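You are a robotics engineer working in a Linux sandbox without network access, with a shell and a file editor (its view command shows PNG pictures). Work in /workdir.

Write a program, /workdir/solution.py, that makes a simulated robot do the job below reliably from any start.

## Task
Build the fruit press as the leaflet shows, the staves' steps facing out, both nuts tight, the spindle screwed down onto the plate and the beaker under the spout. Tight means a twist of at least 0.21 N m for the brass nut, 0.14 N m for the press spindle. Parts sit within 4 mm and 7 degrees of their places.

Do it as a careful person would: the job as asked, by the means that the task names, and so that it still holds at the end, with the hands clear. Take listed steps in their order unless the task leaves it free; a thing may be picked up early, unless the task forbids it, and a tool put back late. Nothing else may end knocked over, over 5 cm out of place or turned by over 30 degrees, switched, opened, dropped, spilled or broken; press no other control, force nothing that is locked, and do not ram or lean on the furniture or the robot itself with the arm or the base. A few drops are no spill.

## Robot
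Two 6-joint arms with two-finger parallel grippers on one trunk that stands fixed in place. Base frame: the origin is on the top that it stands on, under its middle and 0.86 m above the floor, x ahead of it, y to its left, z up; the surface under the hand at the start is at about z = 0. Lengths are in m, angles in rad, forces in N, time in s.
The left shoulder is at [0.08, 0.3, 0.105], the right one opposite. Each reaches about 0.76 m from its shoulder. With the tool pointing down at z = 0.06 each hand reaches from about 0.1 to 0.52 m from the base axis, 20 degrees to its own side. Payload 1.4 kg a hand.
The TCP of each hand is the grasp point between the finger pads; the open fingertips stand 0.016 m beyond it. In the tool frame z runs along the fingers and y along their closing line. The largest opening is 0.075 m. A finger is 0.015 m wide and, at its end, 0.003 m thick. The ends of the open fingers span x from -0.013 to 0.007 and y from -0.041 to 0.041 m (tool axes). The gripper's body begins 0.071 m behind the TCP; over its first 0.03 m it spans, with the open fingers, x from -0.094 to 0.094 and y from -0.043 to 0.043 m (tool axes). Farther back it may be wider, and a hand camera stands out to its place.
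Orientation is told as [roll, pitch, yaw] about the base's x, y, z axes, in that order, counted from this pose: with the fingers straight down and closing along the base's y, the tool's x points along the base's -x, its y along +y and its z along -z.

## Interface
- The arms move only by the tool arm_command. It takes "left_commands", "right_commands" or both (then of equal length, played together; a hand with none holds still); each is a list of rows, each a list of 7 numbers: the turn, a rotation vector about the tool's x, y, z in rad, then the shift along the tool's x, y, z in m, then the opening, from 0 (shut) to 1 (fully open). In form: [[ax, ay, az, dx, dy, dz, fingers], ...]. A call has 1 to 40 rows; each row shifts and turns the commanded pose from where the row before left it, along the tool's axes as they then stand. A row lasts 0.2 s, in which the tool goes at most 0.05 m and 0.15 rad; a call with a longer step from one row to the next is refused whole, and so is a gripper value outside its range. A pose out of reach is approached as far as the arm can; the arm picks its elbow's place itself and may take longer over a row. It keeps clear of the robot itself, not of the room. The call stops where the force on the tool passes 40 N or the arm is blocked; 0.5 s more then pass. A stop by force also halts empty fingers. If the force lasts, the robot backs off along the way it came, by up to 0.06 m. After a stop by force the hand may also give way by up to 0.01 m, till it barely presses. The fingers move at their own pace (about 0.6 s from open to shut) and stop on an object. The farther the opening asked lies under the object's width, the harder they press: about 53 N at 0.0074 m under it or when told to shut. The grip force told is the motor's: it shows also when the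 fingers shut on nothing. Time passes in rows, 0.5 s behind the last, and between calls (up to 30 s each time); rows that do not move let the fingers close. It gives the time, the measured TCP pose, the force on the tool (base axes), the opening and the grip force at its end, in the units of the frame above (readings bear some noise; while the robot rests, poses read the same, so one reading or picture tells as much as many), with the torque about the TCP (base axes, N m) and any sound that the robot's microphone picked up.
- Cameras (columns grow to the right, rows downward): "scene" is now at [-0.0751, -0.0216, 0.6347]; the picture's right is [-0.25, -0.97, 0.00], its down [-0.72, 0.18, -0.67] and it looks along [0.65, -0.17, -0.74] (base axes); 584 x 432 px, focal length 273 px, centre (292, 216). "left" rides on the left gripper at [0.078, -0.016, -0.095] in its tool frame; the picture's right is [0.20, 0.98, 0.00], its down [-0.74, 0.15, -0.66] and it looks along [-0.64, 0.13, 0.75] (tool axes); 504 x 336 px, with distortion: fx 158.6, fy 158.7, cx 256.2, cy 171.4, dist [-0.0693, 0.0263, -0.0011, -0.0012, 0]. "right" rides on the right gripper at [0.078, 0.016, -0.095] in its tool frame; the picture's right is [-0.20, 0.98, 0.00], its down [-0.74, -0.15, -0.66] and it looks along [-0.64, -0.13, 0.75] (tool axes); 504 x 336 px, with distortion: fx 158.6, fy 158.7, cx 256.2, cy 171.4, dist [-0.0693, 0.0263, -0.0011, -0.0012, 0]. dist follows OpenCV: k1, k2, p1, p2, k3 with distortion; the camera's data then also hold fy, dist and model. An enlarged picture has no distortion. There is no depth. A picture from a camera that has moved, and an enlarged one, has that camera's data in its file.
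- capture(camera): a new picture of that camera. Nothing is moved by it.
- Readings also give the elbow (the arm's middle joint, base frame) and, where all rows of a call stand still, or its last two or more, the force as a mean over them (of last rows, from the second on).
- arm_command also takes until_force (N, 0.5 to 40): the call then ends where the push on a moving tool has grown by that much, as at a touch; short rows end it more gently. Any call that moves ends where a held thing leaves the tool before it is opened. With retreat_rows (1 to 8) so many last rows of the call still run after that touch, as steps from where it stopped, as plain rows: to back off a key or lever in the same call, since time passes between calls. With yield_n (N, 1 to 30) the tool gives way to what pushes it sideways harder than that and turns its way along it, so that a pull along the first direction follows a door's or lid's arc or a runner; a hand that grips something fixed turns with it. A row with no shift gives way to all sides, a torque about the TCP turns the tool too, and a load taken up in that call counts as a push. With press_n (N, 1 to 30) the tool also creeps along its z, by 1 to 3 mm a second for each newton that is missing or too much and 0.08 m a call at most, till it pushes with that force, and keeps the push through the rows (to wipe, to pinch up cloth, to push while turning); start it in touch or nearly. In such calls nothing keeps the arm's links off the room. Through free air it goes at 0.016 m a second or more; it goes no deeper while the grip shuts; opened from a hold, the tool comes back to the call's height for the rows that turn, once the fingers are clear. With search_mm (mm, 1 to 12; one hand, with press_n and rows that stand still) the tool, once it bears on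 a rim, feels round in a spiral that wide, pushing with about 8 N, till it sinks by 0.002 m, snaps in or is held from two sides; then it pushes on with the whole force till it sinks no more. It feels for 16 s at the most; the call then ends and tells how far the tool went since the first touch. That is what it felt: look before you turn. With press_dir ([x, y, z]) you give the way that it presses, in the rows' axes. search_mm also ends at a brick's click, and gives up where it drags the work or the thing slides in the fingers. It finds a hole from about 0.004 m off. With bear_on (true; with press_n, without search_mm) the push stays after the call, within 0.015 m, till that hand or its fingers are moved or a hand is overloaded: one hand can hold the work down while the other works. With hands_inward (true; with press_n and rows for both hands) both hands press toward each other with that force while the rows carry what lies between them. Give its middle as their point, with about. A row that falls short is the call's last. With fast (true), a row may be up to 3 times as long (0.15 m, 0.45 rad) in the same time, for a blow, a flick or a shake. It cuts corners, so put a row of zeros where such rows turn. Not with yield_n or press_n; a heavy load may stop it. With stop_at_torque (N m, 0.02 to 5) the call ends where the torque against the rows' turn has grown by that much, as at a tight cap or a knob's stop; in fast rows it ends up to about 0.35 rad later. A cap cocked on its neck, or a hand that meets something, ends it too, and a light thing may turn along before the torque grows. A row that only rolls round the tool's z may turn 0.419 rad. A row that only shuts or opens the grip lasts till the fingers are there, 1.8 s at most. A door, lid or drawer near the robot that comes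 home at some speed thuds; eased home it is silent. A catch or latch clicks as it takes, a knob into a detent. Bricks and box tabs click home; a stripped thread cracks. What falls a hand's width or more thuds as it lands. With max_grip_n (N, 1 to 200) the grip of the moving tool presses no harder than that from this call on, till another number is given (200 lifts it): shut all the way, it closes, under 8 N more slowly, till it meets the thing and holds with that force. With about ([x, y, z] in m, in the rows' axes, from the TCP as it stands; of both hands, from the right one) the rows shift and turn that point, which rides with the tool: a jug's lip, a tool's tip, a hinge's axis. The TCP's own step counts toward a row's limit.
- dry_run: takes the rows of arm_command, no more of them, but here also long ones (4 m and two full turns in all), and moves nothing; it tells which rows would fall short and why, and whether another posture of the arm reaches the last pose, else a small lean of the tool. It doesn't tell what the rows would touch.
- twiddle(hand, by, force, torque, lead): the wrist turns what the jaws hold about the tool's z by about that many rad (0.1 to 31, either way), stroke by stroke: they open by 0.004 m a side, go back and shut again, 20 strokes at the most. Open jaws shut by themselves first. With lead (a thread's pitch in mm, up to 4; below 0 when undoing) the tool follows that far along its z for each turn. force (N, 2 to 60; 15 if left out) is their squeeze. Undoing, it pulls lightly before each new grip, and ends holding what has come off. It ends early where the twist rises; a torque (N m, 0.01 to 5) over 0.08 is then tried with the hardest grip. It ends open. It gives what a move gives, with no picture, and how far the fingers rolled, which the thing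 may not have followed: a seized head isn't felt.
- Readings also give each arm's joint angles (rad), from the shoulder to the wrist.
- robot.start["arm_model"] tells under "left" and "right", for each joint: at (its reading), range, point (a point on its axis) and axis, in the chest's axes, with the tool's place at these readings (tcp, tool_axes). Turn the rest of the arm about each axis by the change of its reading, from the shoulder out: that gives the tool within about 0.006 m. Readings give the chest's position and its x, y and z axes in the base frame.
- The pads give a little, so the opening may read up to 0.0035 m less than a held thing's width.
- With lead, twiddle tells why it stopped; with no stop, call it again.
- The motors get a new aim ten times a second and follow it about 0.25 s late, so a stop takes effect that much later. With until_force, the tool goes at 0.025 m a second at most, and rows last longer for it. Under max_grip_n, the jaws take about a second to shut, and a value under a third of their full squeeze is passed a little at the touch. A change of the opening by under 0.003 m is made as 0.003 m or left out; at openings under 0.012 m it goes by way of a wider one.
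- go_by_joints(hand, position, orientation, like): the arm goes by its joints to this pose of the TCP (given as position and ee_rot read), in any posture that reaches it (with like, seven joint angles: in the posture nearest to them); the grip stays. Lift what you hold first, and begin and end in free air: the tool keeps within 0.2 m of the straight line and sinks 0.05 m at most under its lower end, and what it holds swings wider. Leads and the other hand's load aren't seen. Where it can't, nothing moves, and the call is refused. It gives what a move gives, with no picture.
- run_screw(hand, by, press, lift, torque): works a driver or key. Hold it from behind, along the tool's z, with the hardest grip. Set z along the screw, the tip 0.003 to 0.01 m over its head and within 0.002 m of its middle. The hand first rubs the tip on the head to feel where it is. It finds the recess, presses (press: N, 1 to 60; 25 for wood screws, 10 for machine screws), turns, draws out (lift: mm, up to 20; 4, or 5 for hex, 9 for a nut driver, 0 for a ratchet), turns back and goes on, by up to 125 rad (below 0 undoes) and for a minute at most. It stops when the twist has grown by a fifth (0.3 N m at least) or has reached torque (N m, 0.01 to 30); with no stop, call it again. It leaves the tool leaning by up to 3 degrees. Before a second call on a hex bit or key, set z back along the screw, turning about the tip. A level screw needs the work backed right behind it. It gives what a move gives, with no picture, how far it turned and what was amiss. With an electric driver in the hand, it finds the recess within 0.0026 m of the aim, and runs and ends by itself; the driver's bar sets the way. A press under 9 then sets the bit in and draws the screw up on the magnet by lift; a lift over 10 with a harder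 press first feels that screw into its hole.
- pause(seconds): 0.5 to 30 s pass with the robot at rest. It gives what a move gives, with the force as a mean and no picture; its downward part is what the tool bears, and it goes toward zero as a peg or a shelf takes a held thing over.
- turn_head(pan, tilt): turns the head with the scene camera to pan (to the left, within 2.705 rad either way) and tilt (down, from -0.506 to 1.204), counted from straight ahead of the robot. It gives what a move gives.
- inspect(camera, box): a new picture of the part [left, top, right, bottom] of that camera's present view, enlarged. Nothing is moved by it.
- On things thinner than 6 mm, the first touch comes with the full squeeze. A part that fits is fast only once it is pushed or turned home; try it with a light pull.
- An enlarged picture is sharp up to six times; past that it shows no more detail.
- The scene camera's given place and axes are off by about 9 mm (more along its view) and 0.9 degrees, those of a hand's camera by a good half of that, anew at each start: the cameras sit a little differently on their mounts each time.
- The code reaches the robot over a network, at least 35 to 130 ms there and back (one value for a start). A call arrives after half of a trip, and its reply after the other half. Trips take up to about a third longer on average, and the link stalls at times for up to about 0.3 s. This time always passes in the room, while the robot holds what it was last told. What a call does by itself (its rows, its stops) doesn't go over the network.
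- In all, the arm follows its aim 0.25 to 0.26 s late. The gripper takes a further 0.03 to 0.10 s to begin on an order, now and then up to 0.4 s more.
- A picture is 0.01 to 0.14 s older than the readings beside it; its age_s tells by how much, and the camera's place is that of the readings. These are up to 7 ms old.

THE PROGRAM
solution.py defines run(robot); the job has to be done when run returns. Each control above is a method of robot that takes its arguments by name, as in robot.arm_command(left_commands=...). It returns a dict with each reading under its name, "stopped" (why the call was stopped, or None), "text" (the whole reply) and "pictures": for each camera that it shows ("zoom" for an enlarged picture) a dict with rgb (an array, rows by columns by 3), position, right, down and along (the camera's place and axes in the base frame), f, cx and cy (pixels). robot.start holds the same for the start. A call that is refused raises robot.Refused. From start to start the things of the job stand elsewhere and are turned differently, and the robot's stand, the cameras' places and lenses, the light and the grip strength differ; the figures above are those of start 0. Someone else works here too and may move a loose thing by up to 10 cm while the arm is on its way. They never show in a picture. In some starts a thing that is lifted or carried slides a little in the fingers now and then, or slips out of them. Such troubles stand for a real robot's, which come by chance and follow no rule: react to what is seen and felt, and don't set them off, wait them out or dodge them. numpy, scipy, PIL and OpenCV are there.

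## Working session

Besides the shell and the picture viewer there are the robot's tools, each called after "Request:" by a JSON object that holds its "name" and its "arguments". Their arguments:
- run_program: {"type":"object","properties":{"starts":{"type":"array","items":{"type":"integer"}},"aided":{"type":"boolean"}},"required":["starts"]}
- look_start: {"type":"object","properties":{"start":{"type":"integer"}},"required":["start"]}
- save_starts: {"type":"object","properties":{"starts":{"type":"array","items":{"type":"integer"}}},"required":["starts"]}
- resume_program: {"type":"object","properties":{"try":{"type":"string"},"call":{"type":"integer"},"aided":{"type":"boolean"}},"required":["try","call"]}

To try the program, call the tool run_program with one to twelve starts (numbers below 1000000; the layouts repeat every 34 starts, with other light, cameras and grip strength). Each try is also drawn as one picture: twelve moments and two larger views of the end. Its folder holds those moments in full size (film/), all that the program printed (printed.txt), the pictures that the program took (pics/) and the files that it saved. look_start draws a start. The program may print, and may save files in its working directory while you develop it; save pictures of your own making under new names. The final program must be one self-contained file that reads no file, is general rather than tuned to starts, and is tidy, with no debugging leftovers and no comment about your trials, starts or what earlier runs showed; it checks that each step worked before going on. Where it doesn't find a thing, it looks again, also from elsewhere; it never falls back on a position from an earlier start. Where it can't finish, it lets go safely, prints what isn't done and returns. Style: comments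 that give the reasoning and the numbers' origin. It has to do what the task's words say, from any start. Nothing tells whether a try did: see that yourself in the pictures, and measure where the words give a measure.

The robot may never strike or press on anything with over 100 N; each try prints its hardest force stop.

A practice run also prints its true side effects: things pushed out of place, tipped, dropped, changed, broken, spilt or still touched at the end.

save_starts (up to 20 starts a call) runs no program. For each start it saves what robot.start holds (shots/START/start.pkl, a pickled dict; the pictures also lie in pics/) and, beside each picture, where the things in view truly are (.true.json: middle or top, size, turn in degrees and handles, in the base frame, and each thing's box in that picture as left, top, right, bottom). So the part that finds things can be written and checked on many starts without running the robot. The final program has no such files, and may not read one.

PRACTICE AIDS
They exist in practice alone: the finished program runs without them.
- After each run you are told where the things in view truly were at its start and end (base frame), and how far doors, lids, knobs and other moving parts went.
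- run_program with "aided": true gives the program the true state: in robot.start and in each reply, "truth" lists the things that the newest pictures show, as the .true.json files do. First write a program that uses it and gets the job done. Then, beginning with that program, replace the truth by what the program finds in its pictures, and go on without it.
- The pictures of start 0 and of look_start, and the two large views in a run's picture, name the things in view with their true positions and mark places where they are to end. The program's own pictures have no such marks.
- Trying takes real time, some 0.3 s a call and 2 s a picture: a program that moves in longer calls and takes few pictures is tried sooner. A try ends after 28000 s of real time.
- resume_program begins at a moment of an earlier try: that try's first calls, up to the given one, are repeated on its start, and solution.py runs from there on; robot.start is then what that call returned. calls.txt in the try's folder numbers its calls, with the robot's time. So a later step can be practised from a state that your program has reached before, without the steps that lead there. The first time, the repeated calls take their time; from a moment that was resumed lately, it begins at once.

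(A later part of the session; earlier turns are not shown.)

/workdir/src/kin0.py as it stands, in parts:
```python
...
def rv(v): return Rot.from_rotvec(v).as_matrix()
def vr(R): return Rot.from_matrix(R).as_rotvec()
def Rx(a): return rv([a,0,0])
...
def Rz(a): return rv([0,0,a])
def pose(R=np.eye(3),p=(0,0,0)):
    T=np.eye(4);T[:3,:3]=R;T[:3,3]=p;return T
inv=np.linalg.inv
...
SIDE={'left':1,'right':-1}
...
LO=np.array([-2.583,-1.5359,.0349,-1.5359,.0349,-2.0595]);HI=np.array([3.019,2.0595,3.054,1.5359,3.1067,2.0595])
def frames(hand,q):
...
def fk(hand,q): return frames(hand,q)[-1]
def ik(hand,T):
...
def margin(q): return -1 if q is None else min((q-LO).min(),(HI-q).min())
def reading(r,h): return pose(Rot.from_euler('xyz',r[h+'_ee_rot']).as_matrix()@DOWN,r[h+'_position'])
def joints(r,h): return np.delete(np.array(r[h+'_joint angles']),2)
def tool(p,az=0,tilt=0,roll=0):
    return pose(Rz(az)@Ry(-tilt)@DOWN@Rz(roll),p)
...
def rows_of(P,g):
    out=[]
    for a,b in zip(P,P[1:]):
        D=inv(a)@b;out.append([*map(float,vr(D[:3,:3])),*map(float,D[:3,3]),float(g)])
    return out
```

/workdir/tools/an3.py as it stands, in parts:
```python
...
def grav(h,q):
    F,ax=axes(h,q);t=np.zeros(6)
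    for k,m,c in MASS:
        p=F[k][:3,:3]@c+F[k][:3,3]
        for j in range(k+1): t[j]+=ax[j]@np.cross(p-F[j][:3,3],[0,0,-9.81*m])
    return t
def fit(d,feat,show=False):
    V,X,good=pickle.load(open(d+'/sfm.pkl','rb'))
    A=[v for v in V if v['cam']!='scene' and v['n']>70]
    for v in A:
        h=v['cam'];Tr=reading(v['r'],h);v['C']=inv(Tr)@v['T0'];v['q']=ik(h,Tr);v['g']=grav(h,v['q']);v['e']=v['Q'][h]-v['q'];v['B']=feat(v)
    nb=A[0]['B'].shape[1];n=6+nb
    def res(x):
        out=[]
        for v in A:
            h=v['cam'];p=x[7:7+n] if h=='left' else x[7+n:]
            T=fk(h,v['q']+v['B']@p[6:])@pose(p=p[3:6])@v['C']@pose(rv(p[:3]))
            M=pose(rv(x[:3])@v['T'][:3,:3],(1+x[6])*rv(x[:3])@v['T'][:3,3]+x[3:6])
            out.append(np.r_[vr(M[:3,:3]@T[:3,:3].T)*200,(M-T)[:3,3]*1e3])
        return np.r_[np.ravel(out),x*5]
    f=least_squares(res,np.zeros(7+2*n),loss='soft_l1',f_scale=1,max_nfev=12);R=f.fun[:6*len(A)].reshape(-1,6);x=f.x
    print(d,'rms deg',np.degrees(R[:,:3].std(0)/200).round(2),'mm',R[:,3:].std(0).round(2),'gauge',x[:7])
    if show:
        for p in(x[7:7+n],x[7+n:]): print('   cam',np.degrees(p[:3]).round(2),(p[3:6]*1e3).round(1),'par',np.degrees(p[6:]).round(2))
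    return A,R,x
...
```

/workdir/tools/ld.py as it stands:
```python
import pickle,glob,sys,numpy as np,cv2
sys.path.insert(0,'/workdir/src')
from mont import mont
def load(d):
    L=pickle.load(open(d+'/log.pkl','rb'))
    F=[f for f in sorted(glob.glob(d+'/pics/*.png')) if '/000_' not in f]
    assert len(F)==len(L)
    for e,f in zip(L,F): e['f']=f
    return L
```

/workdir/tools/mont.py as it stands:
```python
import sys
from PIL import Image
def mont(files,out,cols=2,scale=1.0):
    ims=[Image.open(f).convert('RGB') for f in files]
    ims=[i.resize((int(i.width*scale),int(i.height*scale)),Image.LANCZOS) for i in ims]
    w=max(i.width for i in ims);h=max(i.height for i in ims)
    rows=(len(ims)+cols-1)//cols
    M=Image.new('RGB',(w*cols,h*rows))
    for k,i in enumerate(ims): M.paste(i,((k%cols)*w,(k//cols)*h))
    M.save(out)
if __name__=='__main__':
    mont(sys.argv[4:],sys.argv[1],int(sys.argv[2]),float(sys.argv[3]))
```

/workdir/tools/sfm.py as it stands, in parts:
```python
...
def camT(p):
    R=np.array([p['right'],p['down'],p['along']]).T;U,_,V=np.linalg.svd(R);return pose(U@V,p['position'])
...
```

```bash
cd /workdir; sed -i 's/max_nfev=12/max_nfev=40,x_scale="jac"/' tools/an3.py; cat > tools/an4.py <<'EOF'
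from an3 import *
I=np.eye(6)
for d in ['runs/004_start4','runs/004_start14','runs/004_start10']:
    A,R,x=fit(d,lambda v:np.c_[I,np.diag(v['g'])[:,1:5]],True)
    V,X,good=pickle.load(open(d+'/sfm.pkl','rb'))
    for v in V: v['T']=pose(rv(x[:3])@v['T'][:3,:3],(1+x[6])*rv(x[:3])@v['T'][:3,3]+x[3:6])
    print('scene',V[0]['T'][:3,3]-V[0]['T0'][:3,3],np.degrees(vr(V[0]['T'][:3,:3]@V[0]['T0'][:3,:3].T)))
    pickle.dump((V,x),open(d+'/cal.pkl','wb'))
EOF
python3 tools/an4.py
cat > tools/rect.py <<'EOF'
from sfm import *
def rect(im,p,T,F,lim,s=3,grid=10):
    """picture projected on the xy plane of frame F; lim in mm, s px per mm"""
    u,v=np.meshgrid(np.arange(lim[0],lim[1],1/s),np.arange(lim[3],lim[2],-1/s))
    M=inv(T)@F;Y=np.stack([u,v,0*u],-1)*1e-3@M[:3,:3].T+M[:3,3]
    o=cv2.remap(im,(Y[...,0]/Y[...,2]*p['f']+p['cx']-.5).astype('f4'),(Y[...,1]/Y[...,2]*p['f']+p['cy']-.5).astype('f4'),cv2.INTER_CUBIC)
    g=o.copy()
    for a in range(int(np.ceil(lim[0]/grid))*grid,lim[1],grid):
        c=int((a-lim[0])*s);cv2.line(g,(c,0),(c,9999),(255,255,0) if a%(5*grid) else (0,0,255))
    for a in range(int(np.ceil(lim[2]/grid))*grid,lim[3],grid):
        c=int((lim[3]-a)*s);cv2.line(g,(0,c),(9999,c),(255,255,0) if a%(5*grid) else (0,0,255))
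    o=cv2.addWeighted(o,.7,g,.3,0);st=grid*(1 if grid*s>=30 else 2 if grid*s>=15 else 5)
    for a in range(int(np.ceil(lim[0]/st))*st,lim[1],st): cv2.putText(o,str(a),(int((a-lim[0])*s)-8,10),0,.33,(0,255,255))
    for a in range(int(np.ceil(lim[2]/st))*st,lim[3],st): cv2.putText(o,str(a),(0,int((lim[3]-a)*s)+3),0,.33,(0,255,255))
    return o
def proj(p,T,X):
    Y=(np.atleast_2d(X)-T[:3,3])@T[:3,:3];return np.c_[Y[:,:2]/Y[:,2:]*p['f']+[p['cx'],p['cy']],Y[:,2]]
def best(V,X,dirn,k=1,pw=2):
    o=[]
    for v in V:
        if v['n']<60: continue
        d=v['T'][:3,3]-np.mean(np.atleast_2d(X),0);r=np.linalg.norm(d)
        for e in v['pics']:
            u=proj(e['p'],v['T'],X);W,H=(584,432) if v['cam']=='scene' else (504,332)
            if (u[:,2]>0).all() and (u[:,:2]>0).all() and (u[:,:2]<[W,H]).all() and (v['cam']=='scene' or (u[:,1]<e['p']['cy']).all()): o.append((e['p']['f']/r*max(0,d@dirn/r)**pw,v,e,d/r))
    return sorted(o,key=lambda a:-a[0])[:k]
def tile(ims,cols,out):
    h=max(i.shape[0] for i in ims);w=max(i.shape[1] for i in ims);M=np.zeros((h*((len(ims)+cols-1)//cols),w*cols,3),np.uint8)
    for k,i in enumerate(ims): M[k//cols*h:k//cols*h+i.shape[0],k%cols*w:k%cols*w+i.shape[1]]=i
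    cv2.imwrite(out,M)
EOF
cat > exp/e3.py <<'EOF'
def run(robot):
    r=robot.start;rng=np.random.default_rng(1)
    tr={o['name']:o for o in r['truth']};st=tr['press stand'];c=np.array(st['centre'])+[.04,0,0]
    KP=np.array([[0,0,.016],[0,.04,.016],[0,-.04,.016],[.1,.03,-.095],[.1,-.03,-.095],[.1,0,-.12]]+[[x,y,z] for x in(-.1,.02) for y in(-.06,.06) for z in(-.06,-.12)]).T
    def safe(h,q):
        if margin(q)<.03: return False
        T=fk(h,q);P=T[:3,:3]@KP+T[:3,3:];P=np.c_[P,frames(h,q)[4][:3,3]-[0,0,.04]]
        if P[2].min()<.075 or ((P[2]<.11)&(P[0]>.27)).any() or ((P[2]<.13)&(abs(P[1])>.38)).any() or P[0].max()>.52 or (P[1]*SIDE[h]).min()<-.12 or np.hypot(P[0],P[1]).min()<.09 or np.hypot(P[0]-.06,abs(P[1])-.3).min()<.1: return False
        if ((P[0]>.46)&(abs(P[1]-c[1])<.24)).any(): return False
        d=np.hypot(P[0]-c[0],P[1]-c[1])
        return not ((d<.135)&(P[2]<.25)).any()
    log=[];Q={h:ik(h,reading(r,h)) for h in SIDE};n=[0]
    def go(h,q,g=1):
        for k in range(1,200):
            R=rows_of([fk(h,Q[h]+(q-Q[h])*i/k) for i in range(k+1)],g);A=np.array(R)
            if np.linalg.norm(A[:,:3],axis=1).max()<.145 and np.linalg.norm(A[:,3:6],axis=1).max()<.045: break
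        R+=[[0]*6+[g]]*3
        for i in range(0,len(R),40): r=robot.arm_command(**{h+'_commands':R[i:i+40]})
        Q[h]=q
        if r['stopped']: print(r['stopped'])
        return r
    def pic(r,cam,box=None,tag=''):
        p=(robot.capture(camera=cam)['pictures'][cam] if box is None else robot.inspect(camera=cam,box=[int(b) for b in box])['pictures']['zoom'])
        n[0]+=1
        log.append(dict(n=n[0],cam=cam,box=box,tag=tag,p={k:v for k,v in p.items() if k!='rgb'},r={k:v for k,v in r.items() if k not in('pictures','truth')},Q=dict(Q)))
        return p
    def zoom(r,cam,X,rad,tag,p):
        f,cx,cy,W,H=(158.6,256.2,171.4,504,336) if cam!='scene' else (p['f'],292,216,584,432)
        d=X-p['position'];z=d@p['along'];x=np.array([d@p['right'],d@p['down']])/z;r2=x@x
        if cam!='scene': x=x*(1-.0693*r2+.0263*r2*r2)
        u,v=x*f+[cx,cy];w=f*rad/z*np.sqrt(1+r2)+6
        try: pic(r,cam,[max(0,u-w),max(0,v-w),min(W,u+w),min(H,v+w)],tag)
        except robot.Refused as e: print(e)
    park=np.array([-.9,-.2,1.7,1.2,np.pi/2,0]);home=np.array([0,-.3,1.5,1.0,np.pi/2,0])
    for h in SIDE: go(h,np.array([Q[h][0],-.2,1.7,1.2,np.pi/2,0]));r=go(h,park)
    r=robot.turn_head(pan=0,tilt=.95)
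    ps=pic(r,'scene')
    for y in range(90,300,65):
        for x in range(100,420,80): pic(r,'scene',[x,y,x+98,y+72])
    S=pose(Rz(np.radians(st['yaw']+90)),[*st['centre'][:2],0]);at=lambda p:S[:3,:3]@p+S[:3,3]
    sv=[np.array(o['centre']) for o in robot.start['truth'] if o['name']=='oak stave'];C=lambda k:np.array(tr[k]['centre'])
    TG={'left':[('stave',sv[4],.05,3),('stave',sv[2],.05,2),('hoop',C('steel hoop'),.08,3),('beaker',C('juice beaker'),.04,2),('base',at([.03,0,.06]),.09,3),('guide',at([-.05,0,.04]),.05,2),('stud',at([.04,.094,.2]),.03,2)],
        'right':[('sieve',C('mash sieve'),.06,2),('plate',C('press plate'),.045,2),('beam',C('press beam'),.11,2),('base',at([.03,0,.06]),.09,3),('guide',at([-.05,0,.04]),.05,2),('spindle',np.array([.33,-.305,.03]),.065,4),('nut',np.array([.205,-.27,.006]),.02,3),('holder',np.array([.385,-.305,.03]),.04,2)]}
    for h in SIDE:
        go(h,home)
        cand=[q for q in rng.uniform([-.6,-.9,.6,-.5,.2,-2],[1.4,1.2,2.8,1.5,2.9,2],(30000,6)) if 1.6<q[1:4].sum()<3.3 and safe(h,q)]
        TT=np.array([fk(h,q) for q in cand]);cp=TT[:,:3,:3]@[.078,-.016*SIDE[h],-.095]+TT[:,:3,3]
        for tag,X,rad,k in TG[h]:
            d=X-cp;D=np.linalg.norm(d,axis=1);u=d/D[:,None];l=np.einsum('nji,nj->ni',TT[:,:3,:3],u);ang=np.arctan2(l[:,0],l[:,2]);a=rad/D
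            ok=(ang-a*.7>-.62)&(ang+a*.8<.1)&(abs(l[:,1])<.45);sc=np.where(ok,1/D,0)
            for j in range(k):
                s=sc*(1.15+u[:,2] if j==0 else u[:,2]**2 if j==1 else 1)
                for i in np.argsort(-s)[:200]:
                    if s[i]>0 and all(safe(h,home+(cand[i]-home)*t) for t in np.linspace(0,1,15)): break
                else: continue
                if not all(safe(h,Q[h]+(cand[i]-Q[h])*t) for t in np.linspace(0,1,15)): go(h,home)
                r=go(h,cand[i]);p=pic(r,h,[0,0,504,336]);pic(r,h,[130,0,380,165]);zoom(r,h,X,rad,tag,p)
                sc=sc*np.minimum(1,(1-u@u[i])*4)
        go(h,home);go(h,park)
    pickle.dump(log,open('log.pkl','wb'))
    n0=len(log)
    # the hands look at each other
    for h in SIDE: go(h,home)
    for h,o in(('left','right'),):
        go(o,ik(o,tool([.2,-.13,.36],az=1.57,tilt=1.2)))
        for az,tilt,roll,g in[(-1.57,1.57,0,1),(-1.57,1.57,0,0),(0,1.57,0,0),(0,1.57,0,1),(0,1.57,1.57,1),(0,1.57,1.57,.3),(0,1.57,1.57,0),(0,1.57,-1.57,0),(0,1.57,-1.57,.3),(0,1.57,-1.57,1)]:
            T=tool([.2,.05,.37] if az else [.33,.12,.42],az,tilt,roll);q=ik(h,T)
            if margin(q)<0: print('no',q);continue
            r=go(h,q,g);r=robot.pause(seconds=1);X=T[:3,:3]@[-.02,0,-.06]+T[:3,3]
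            p=pic(r,o,[0,0,504,336],'other');zoom(r,o,X,.11,'otherz',p);zoom(r,'scene',X,.12,'hand',ps);pic(r,h,[0,0,504,336],'own');pic(r,h,[100,130,400,330],'ownz')
    pickle.dump(log,open('log.pkl','wb'))
EOF
cat src/kin0.py exp/e3.py > solution.py; python3 - <<'EOF'
import sys;sys.path.insert(0,'tools')
from rect import *
print(ik('right',tool([.2,-.13,.36],az=1.57,tilt=1.2)),ik('left',tool([.2,.05,.37],-1.57,1.57)),ik('left',tool([.33,.12,.42],0,1.57,1.57)),LO,HI)
V,x=pickle.load(open('runs/004_start10/cal.pkl','rb'))
v=V[0];F=pose(Rz(-np.pi/2),[0,0,.012])
o=np.max([rect(cv2.imread(e['f']),e['p'],v['T'],F,[-480,420,120,560],1.7,10) for e in v['pics'][1:]],0);cv2.imwrite('v/a.png',o)
EOF
```

```text
runs/004_start4 rms deg [0.08 0.08 0.14] mm [0.64 0.71 0.49] gauge [ 0.0007  0.0363  0.0003 -0.0154  0.0002  0.0034  0.0036]
   cam [-0.14  0.54 -0.29] [-1.8 -1.1  3.4] par [-0.47  0.27  0.22  2.26  0.46  0.18  0.05  0.05  0.18  0.6 ]
   cam [ 1.07 -0.57  1.39] [ 2.8  5.4 -0.7] par [ 0.3   0.24  0.24  0.87 -0.56 -0.44  0.04  0.02  0.16  0.68]
scene [-0.0099  0.0027  0.0248] [-0.221   1.5413  1.4554]
runs/004_start14 rms deg [0.13 0.11 0.19] mm [0.83 0.71 0.53] gauge [ 0.0111  0.0272 -0.0083 -0.0082  0.0017  0.0038 -0.0026]
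   cam [-0.03 -0.04  1.49] [ 8.  -2.3 -5. ] par [ 1.85  0.93  0.45 -1.3   0.32  1.17 -0.01 -0.05  0.02  0.1 ]
   cam [ 0.03 -0.22  0.29] [-8.5  0.6  3.6] par [-1.93  0.29  1.14  2.48 -0.62 -0.98  0.05 -0.05  0.59  1.23]
scene [ 0.0128  0.0068 -0.0021] [ 0.2319  1.1822 -2.3486]
runs/004_start10 rms deg [0.1  0.09 0.14] mm [0.54 0.66 0.4 ] gauge [-0.0017  0.0023 -0.0038  0.0025  0.0037 -0.0018  0.001 ]
   cam [ 0.15 -1.64  1.97] [ 4.   2.3 -0.9] par [-0.79  0.37  0.16 -0.92 -1.62 -0.73  0.06  0.04  0.42  0.84]
   cam [ 0.    0.16 -0.12] [-3.5 -0.6 -3.3] par [ 0.05  0.4  -0.07 -1.78 -0.71  1.1   0.04  0.08  0.27  1.03]
scene [ 0.0153 -0.0004  0.0016] [-0.0853  1.5295 -0.135 ]
[ 0.2196 -0.3686  1.4152  1.5827  0.4287 -1.017 ] [ 0.541  -0.6616  2.0608  0.1731  0.5418 -0.0013] [ 1.1361 -0.3493  1.8904  0.0316  2.7069 -1.5683] [-2.583  -1.5359  0.0349 -1.5359  0.0349 -2.0595] [3.019  2.0595 3.054  1.5359 3.1067 2.0595]
```

View /workdir/v/a.png

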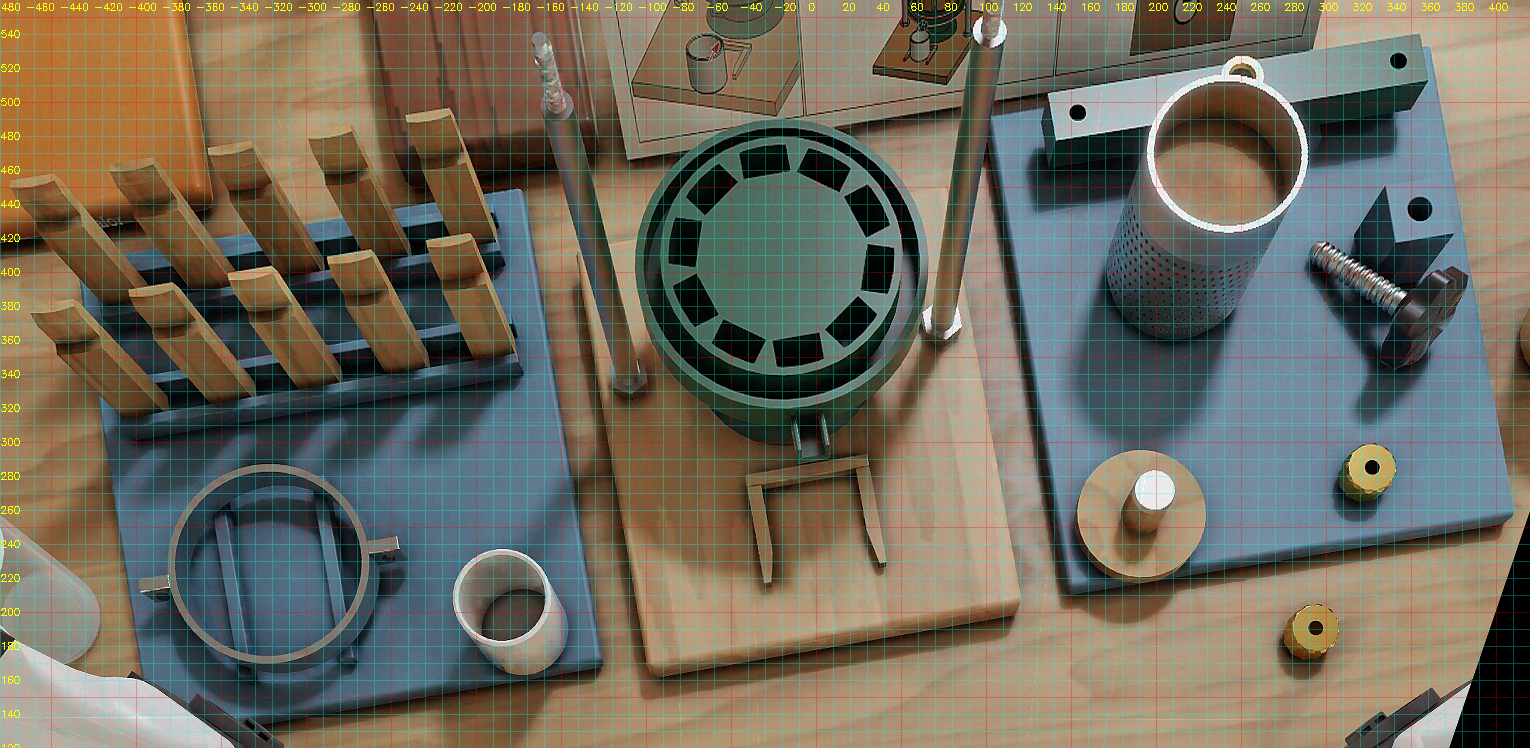

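```bash
cd /workdir; python3 - <<'EOF'
s=open('exp/e3.py').read()
s=s.replace("[.33,-.305,.03]","[.375,-.33,.025]").replace("[.205,-.27,.006]","[.28,-.32,.018]").replace("[.385,-.305,.03]","[.41,-.335,.03]")
s=s.replace("tool([.2,-.13,.36],az=1.57,tilt=1.2)","tool([.24,-.12,.42],az=1.57,tilt=1.57)").replace("[.2,.05,.37] if az else [.33,.12,.42]","[.24,.03,.33] if az else [.31,.05,.33]")
open('exp/e3.py','w').write(s)
import sys;sys.path.insert(0,'tools')
from rect import *
print(ik('right',tool([.24,-.12,.42],az=1.57,tilt=1.57)),ik('left',tool([.24,.03,.33],-1.57,1.57)),ik('left',tool([.31,.05,.33],0,1.57,1.57)))
EOF
cat src/kin0.py exp/e3.py > solution.py
```

```text
[ 0.0779 -0.5145  1.7837  0.3117  0.0787 -0.0101] [ 0.5244 -0.537   2.1791 -0.0696  0.5252 -0.0014] [ 1.2925 -0.1449  2.0985 -0.3799  2.8633 -1.5672]
```

Request:
{"name": "run_program", "arguments": {"starts": [10], "aided": true}}

```text
start 10: the program ran to its end; ended at 338 s after 279 calls; force stops 0; side effects: none; picture: runs/005_start10/film.png
truly, at the start (base frame, m): press stand middle [0.308, 0.009, 0.11], turned -80.0 degrees; oak stave middle [0.319, 0.392, 0.052], turned -81.0 degrees; oak stave middle [0.328, 0.341, 0.052], turned -81.0 degrees; oak stave middle [0.336, 0.29, 0.052], turned -81.0 degrees; oak stave middle [0.345, 0.239, 0.052], turned -81.0 degrees; oak stave middle [0.353, 0.187, 0.052], turned -81.0 degrees; oak stave middle [0.386, 0.403, 0.052], turned -81.0 degrees; oak stave middle [0.394, 0.352, 0.052], turned -81.0 degrees; oak stave middle [0.402, 0.301, 0.052], turned -81.0 degrees; oak stave middle [0.411, 0.249, 0.052], turned -81.0 degrees; oak stave middle [0.419, 0.198, 0.052], turned -81.0 degrees; steel hoop middle [0.218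, 0.311, 0.027], turned -81.0 degrees; mash sieve middle [0.4, -0.215, 0.053], turned -70.0 degrees; press plate middle [0.252, -0.192, 0.029], turned -163.0 degrees; press beam middle [0.488, -0.244, 0.034], turned -81.0 degrees; juice beaker middle [0.188, 0.171, 0.034], turned 139.0 degrees
truly, at the end (base frame, m): press stand middle [0.308, 0.009, 0.11], turned -80.0 degrees; oak stave middle [0.319, 0.392, 0.052], turned -81.0 degrees; oak stave middle [0.328, 0.341, 0.052], turned -81.0 degrees; oak stave middle [0.336, 0.29, 0.052], turned -81.0 degrees; oak stave middle [0.345, 0.239, 0.052], turned -81.0 degrees; oak stave middle [0.353, 0.187, 0.052], turned -81.0 degrees; oak stave middle [0.386, 0.403, 0.052], turned -81.0 degrees; oak stave middle [0.394, 0.352, 0.052], turned -81.0 degrees; oak stave middle [0.402, 0.301, 0.052], turned -81.0 degrees; oak stave middle [0.411, 0.249, 0.052], turned -81.0 degrees; oak stave middle [0.419, 0.198, 0.052], turned -81.0 degrees; steel hoop middle [0.218, 0.311, 0.027], turned -81.0 degrees; mash sieve middle [0.4, -0.215, 0.053], turned -70.0 degrees; press plate middle [0.252, -0.192, 0.029], turned -163.0 degrees; press beam middle [0.488, -0.244, 0.034], turned -81.0 degrees; juice beaker middle [0.188, 0.171, 0.034], turned 139.0 degrees
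```

```bash
cd /workdir; python3 - <<'EOF'
import sys
sys.path.insert(0,'tools');from ld import *
L=load(glob.glob('runs/005*')[0])
A=[e for e in L if e['tag'] and e['tag'] not in('other','otherz','hand','own','ownz')];print([(e['n'],e['tag']) for e in A])
mont([e['f'] for e in A[:16]],'v/a.png',4,.9)
mont([e['f'] for e in A[16:]if e['tag'] not in('base','guide')],'v/b.png',4,.9)
EOF
```

```text
[(20, 'stave'), (23, 'stave'), (26, 'stave'), (29, 'stave'), (32, 'stave'), (35, 'hoop'), (38, 'hoop'), (41, 'hoop'), (44, 'beaker'), (47, 'beaker'), (50, 'base'), (53, 'base'), (56, 'base'), (59, 'guide'), (62, 'guide'), (65, 'stud'), (68, 'stud'), (71, 'sieve'), (74, 'sieve'), (77, 'plate'), (80, 'plate'), (83, 'beam'), (86, 'beam'), (89, 'base'), (92, 'base'), (95, 'base'), (98, 'guide'), (101, 'guide'), (104, 'spindle'), (107, 'spindle'), (110, 'spindle'), (113, 'spindle'), (116, 'nut'), (119, 'nut'), (122, 'nut'), (125, 'holder'), (128, 'holder')]
```

View /workdir/v/a.png

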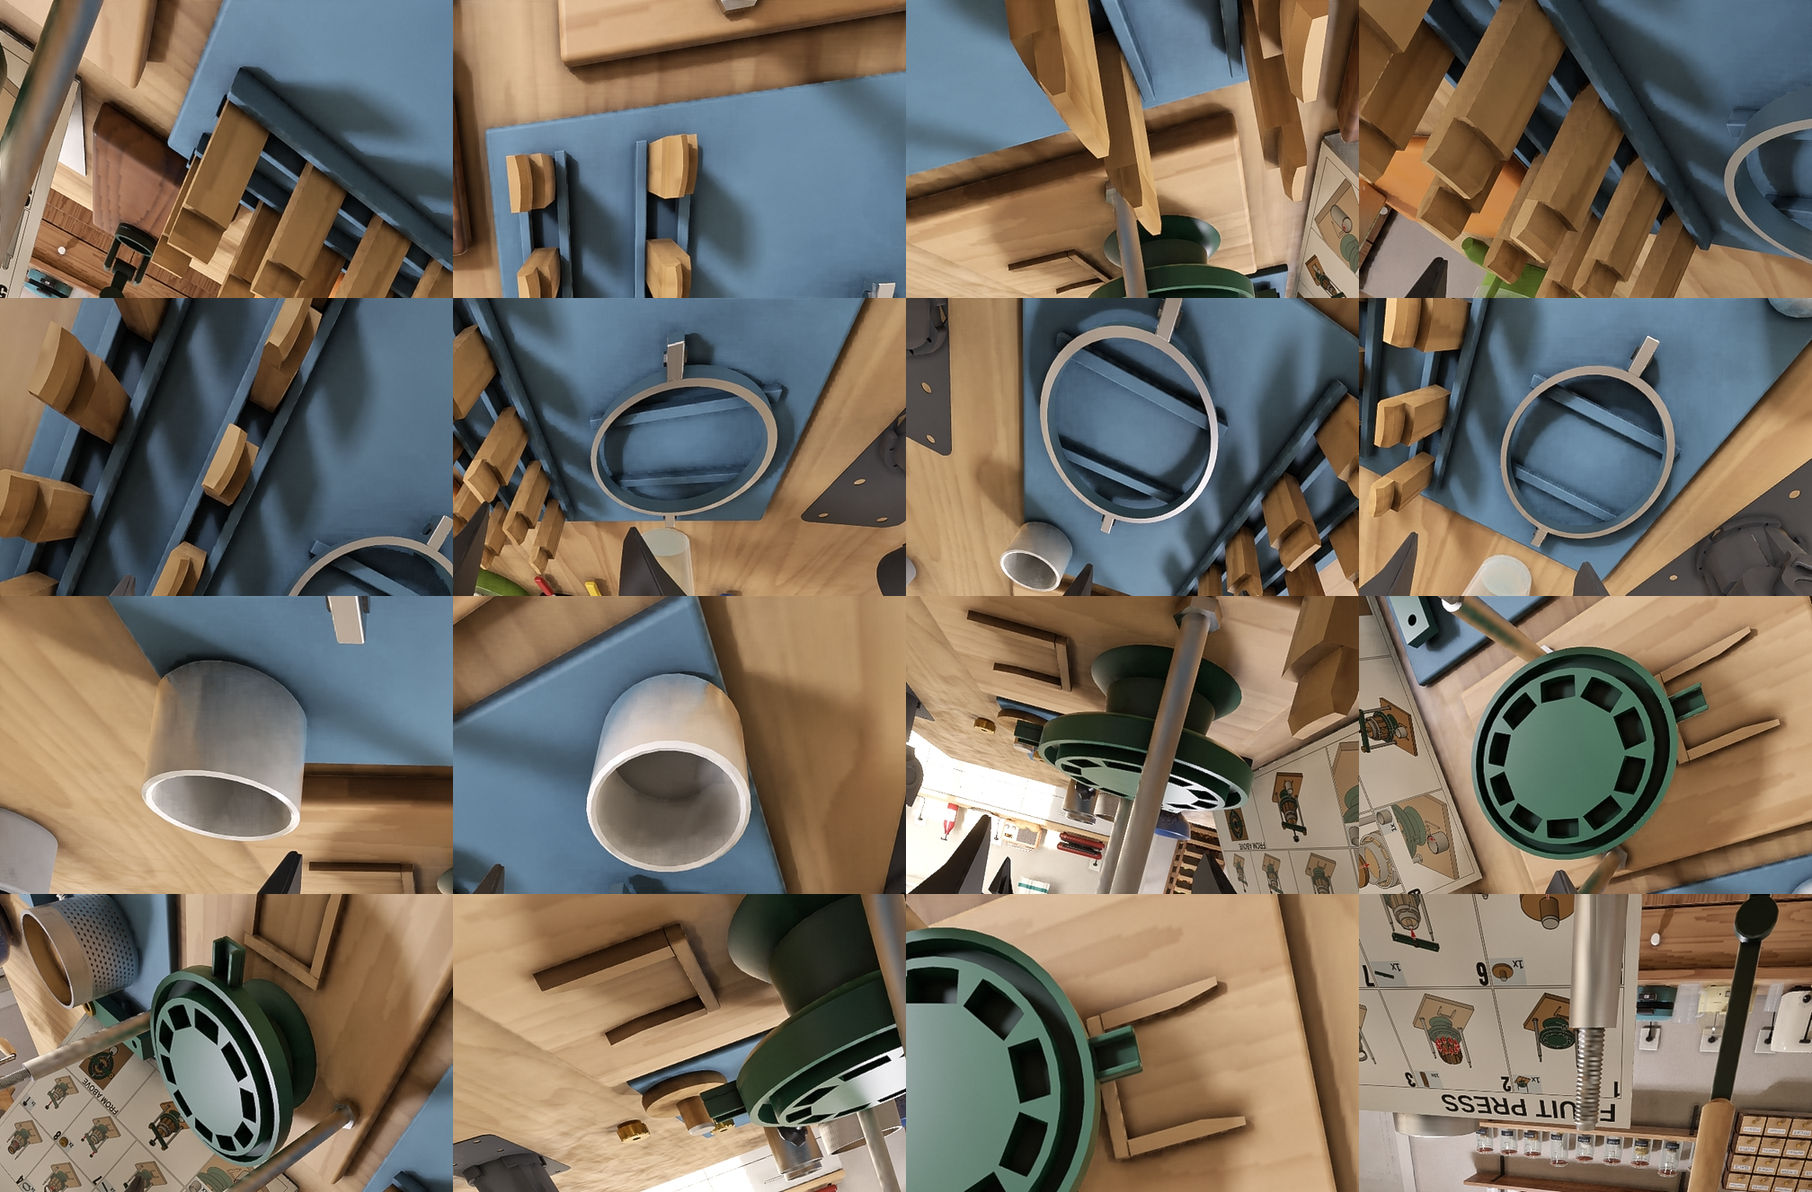

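View /workdir/v/b.png

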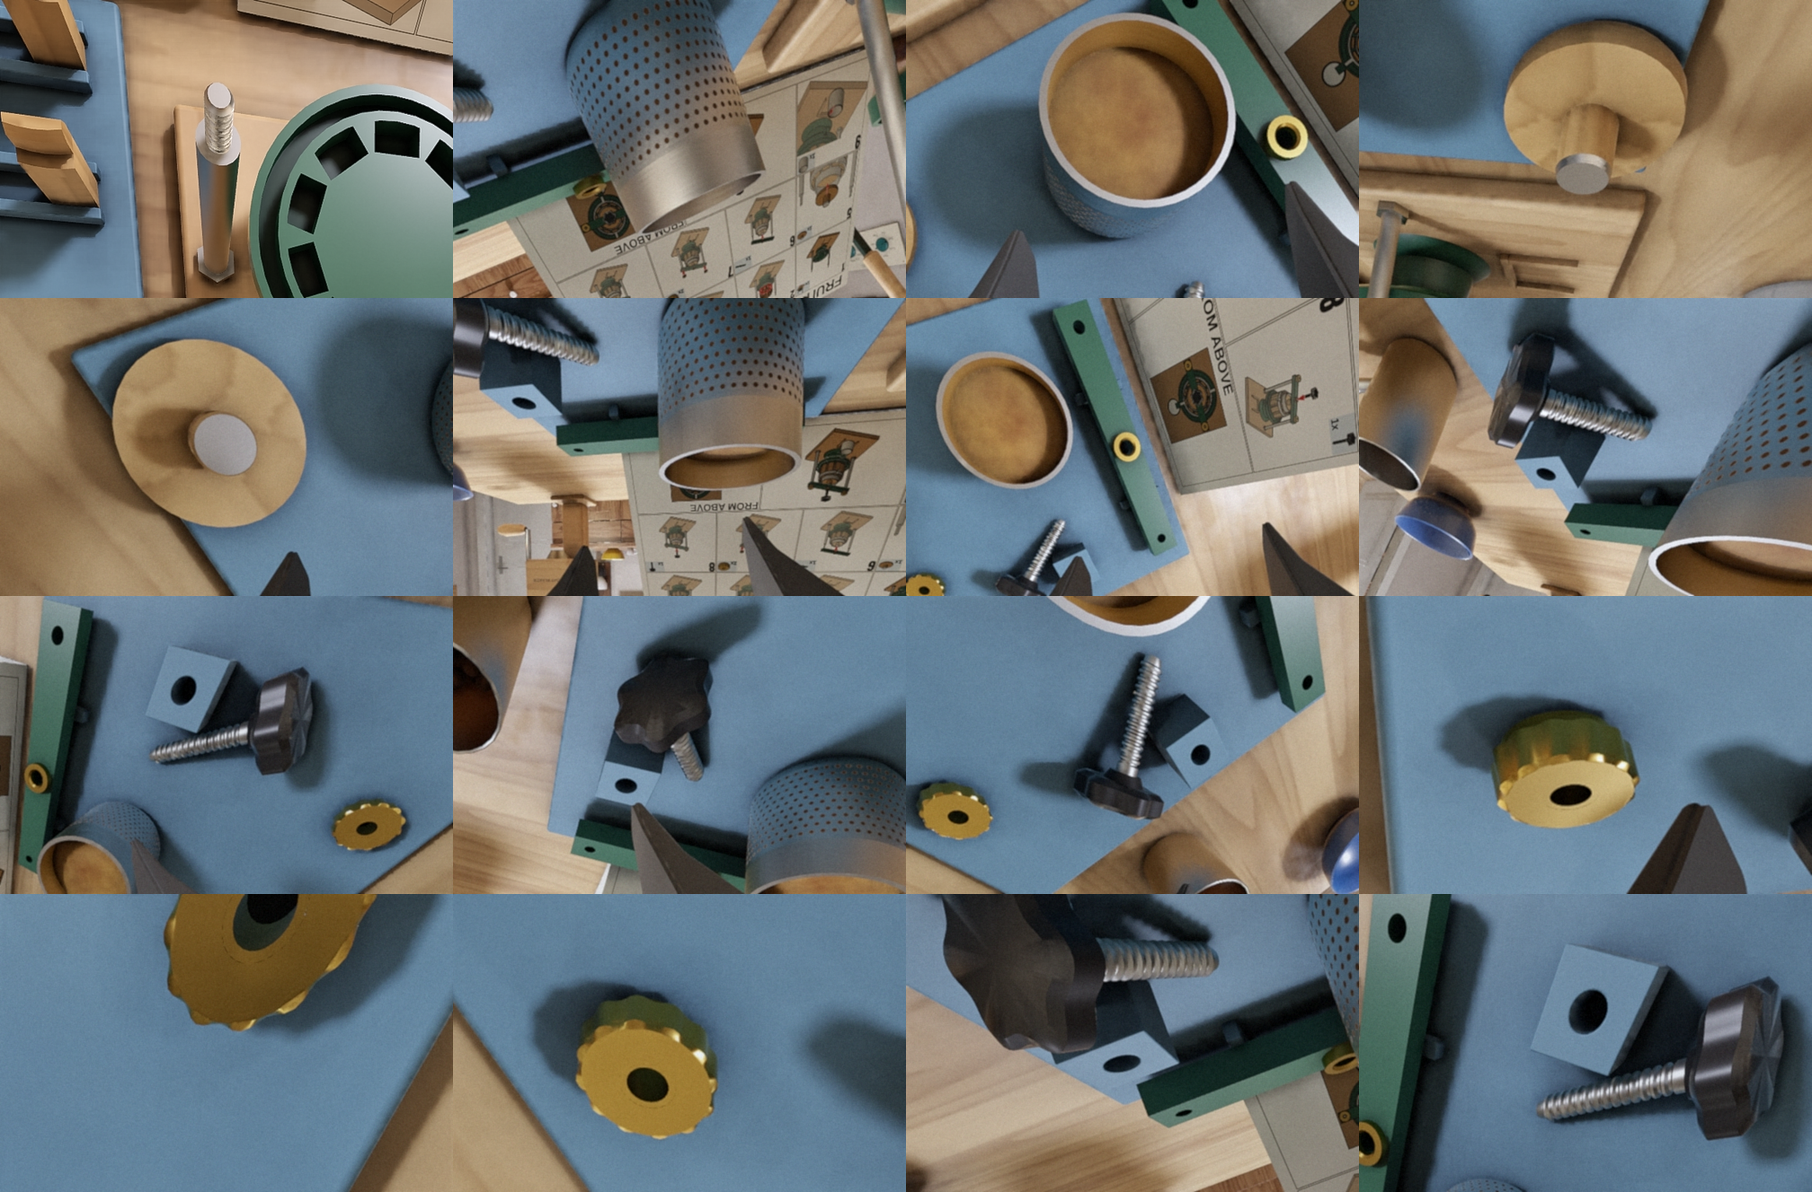

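```bash
cd /workdir; python3 - <<'EOF'
import sys
sys.path.insert(0,'tools');from ld import *
L=load(glob.glob('runs/005*')[0])
A=[e for e in L if e['tag'] in('otherz','hand','ownz')];print([(e['n'],e['tag']) for e in A])
mont([e['f'] for e in A if e['tag']=='hand'][:9]+[e['f'] for e in A if e['tag']=='ownz'][4:7],'v/c.png',4,.75)
EOF
```

```text
[(130, 'otherz'), (131, 'hand'), (133, 'ownz'), (135, 'otherz'), (136, 'hand'), (138, 'ownz'), (140, 'otherz'), (141, 'hand'), (143, 'ownz'), (145, 'otherz'), (146, 'hand'), (148, 'ownz'), (150, 'otherz'), (151, 'hand'), (153, 'ownz'), (155, 'otherz'), (156, 'hand'), (158, 'ownz'), (160, 'otherz'), (161, 'hand'), (163, 'ownz'), (165, 'otherz'), (166, 'hand'), (168, 'ownz'), (170, 'otherz'), (171, 'hand'), (173, 'ownz'), (175, 'otherz'), (176, 'hand'), (178, 'ownz')]
```

View /workdir/v/c.png

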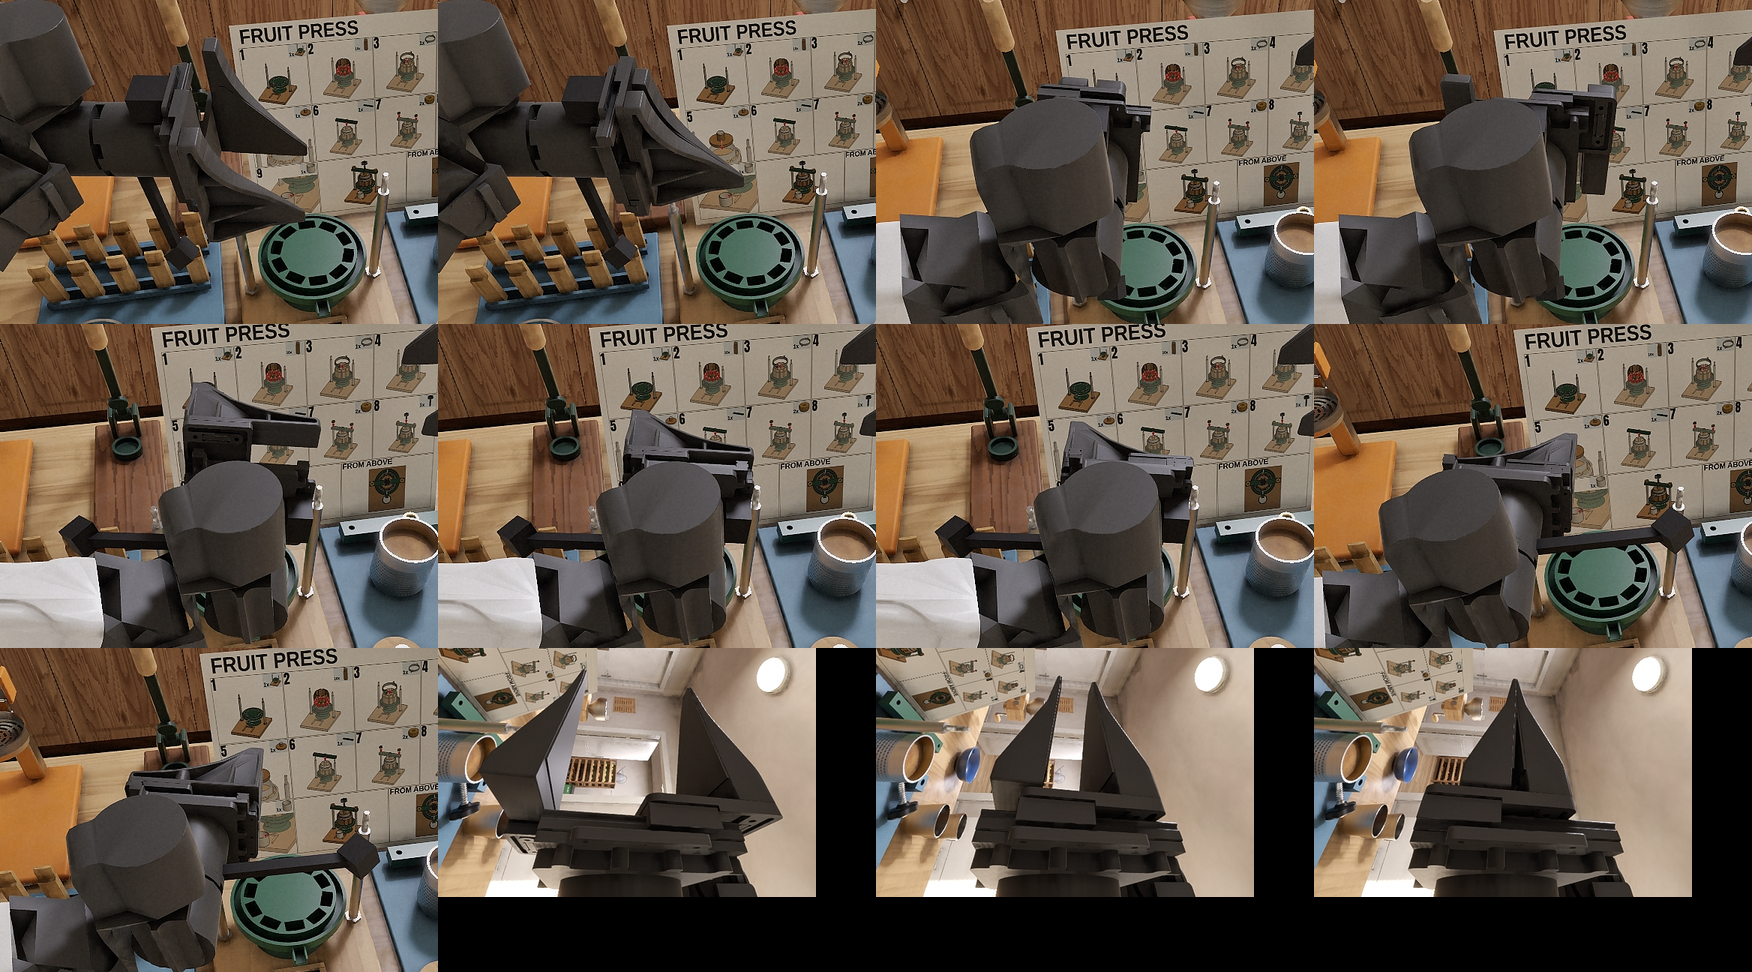

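```bash
cd /workdir
cat > tools/c10.py <<'EOF'
from rect import *
from an3 import grav
V,x=pickle.load(open('/workdir/runs/004_start10/cal.pkl','rb'))
def hand10(h,r):
    p=x[7:23] if h=='left' else x[23:];Tr=reading(r,h);q=ik(h,Tr)
    if abs(q-joints(r,h)).max()>.01: q=joints(r,h)
    return fk(h,q+np.c_[np.eye(6),np.diag(grav(h,q))[:,1:5]]@p[6:]),p,Tr
def cam10(e):
    if e['cam']=='scene': return V[0]['T']
    T,p,Tr=hand10(e['cam'],e['r']);return T@pose(p=p[3:6])@inv(Tr)@camT(e['p'])@pose(rv(p[:3]))
L={e['n']:e for e in load('/workdir/runs/005_start10')}
def top(n,c,yaw,lim,s,g=10):
    e=L[n];return rect(cv2.imread(e['f']),e['p'],cam10(e),pose(Rz(np.radians(yaw)),c),lim,s,g)
def side(n,c,lim,s,yaw=None,g=10,gain=1):
    e=L[n];T=cam10(e);d=T[:3,3]-[c[0],c[1],0];a=np.arctan2(d[1],d[0])+np.pi/2 if yaw is None else np.radians(yaw)
    print(n,'cam',(d*1e3).round(0))
    return rect(cv2.convertScaleAbs(cv2.imread(e['f']),alpha=gain),e['p'],T,pose(Rz(a)@Rx(np.pi/2),[c[0],c[1],0]),lim,s,g)
EOF
cat > /tmp/m.py <<'EOF'
import sys;sys.path.insert(0,'tools')
from c10 import *
c=[.308+.0425*np.cos(.167),.009+.0425*np.sin(.167)]
p=[c[0]-.094*np.sin(.167),c[1]+.094*np.cos(.167)]
tile([side(50,c,[-110,90,0,130],3,gain=1.8),top(92,[*c,.085],9.6,[-110,90,-75,75],3),side(65,p,[-30,30,175,225],9,g=5),top(62,[*c,.028],9.6,[-150,-30,-45,45],5),side(71,[.4,-.215],[-60,60,5,100],4.7),side(77,[.252,-.192],[-50,50,-10,60],6)],3,'v/a.png')
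EOF
python3 /tmp/m.py
```

```text
50 cam [-67. 286. 145.]
65 cam [-150.    8.  193.]
71 cam [-185. -118.  114.]
77 cam [  30. -159.  144.]
```

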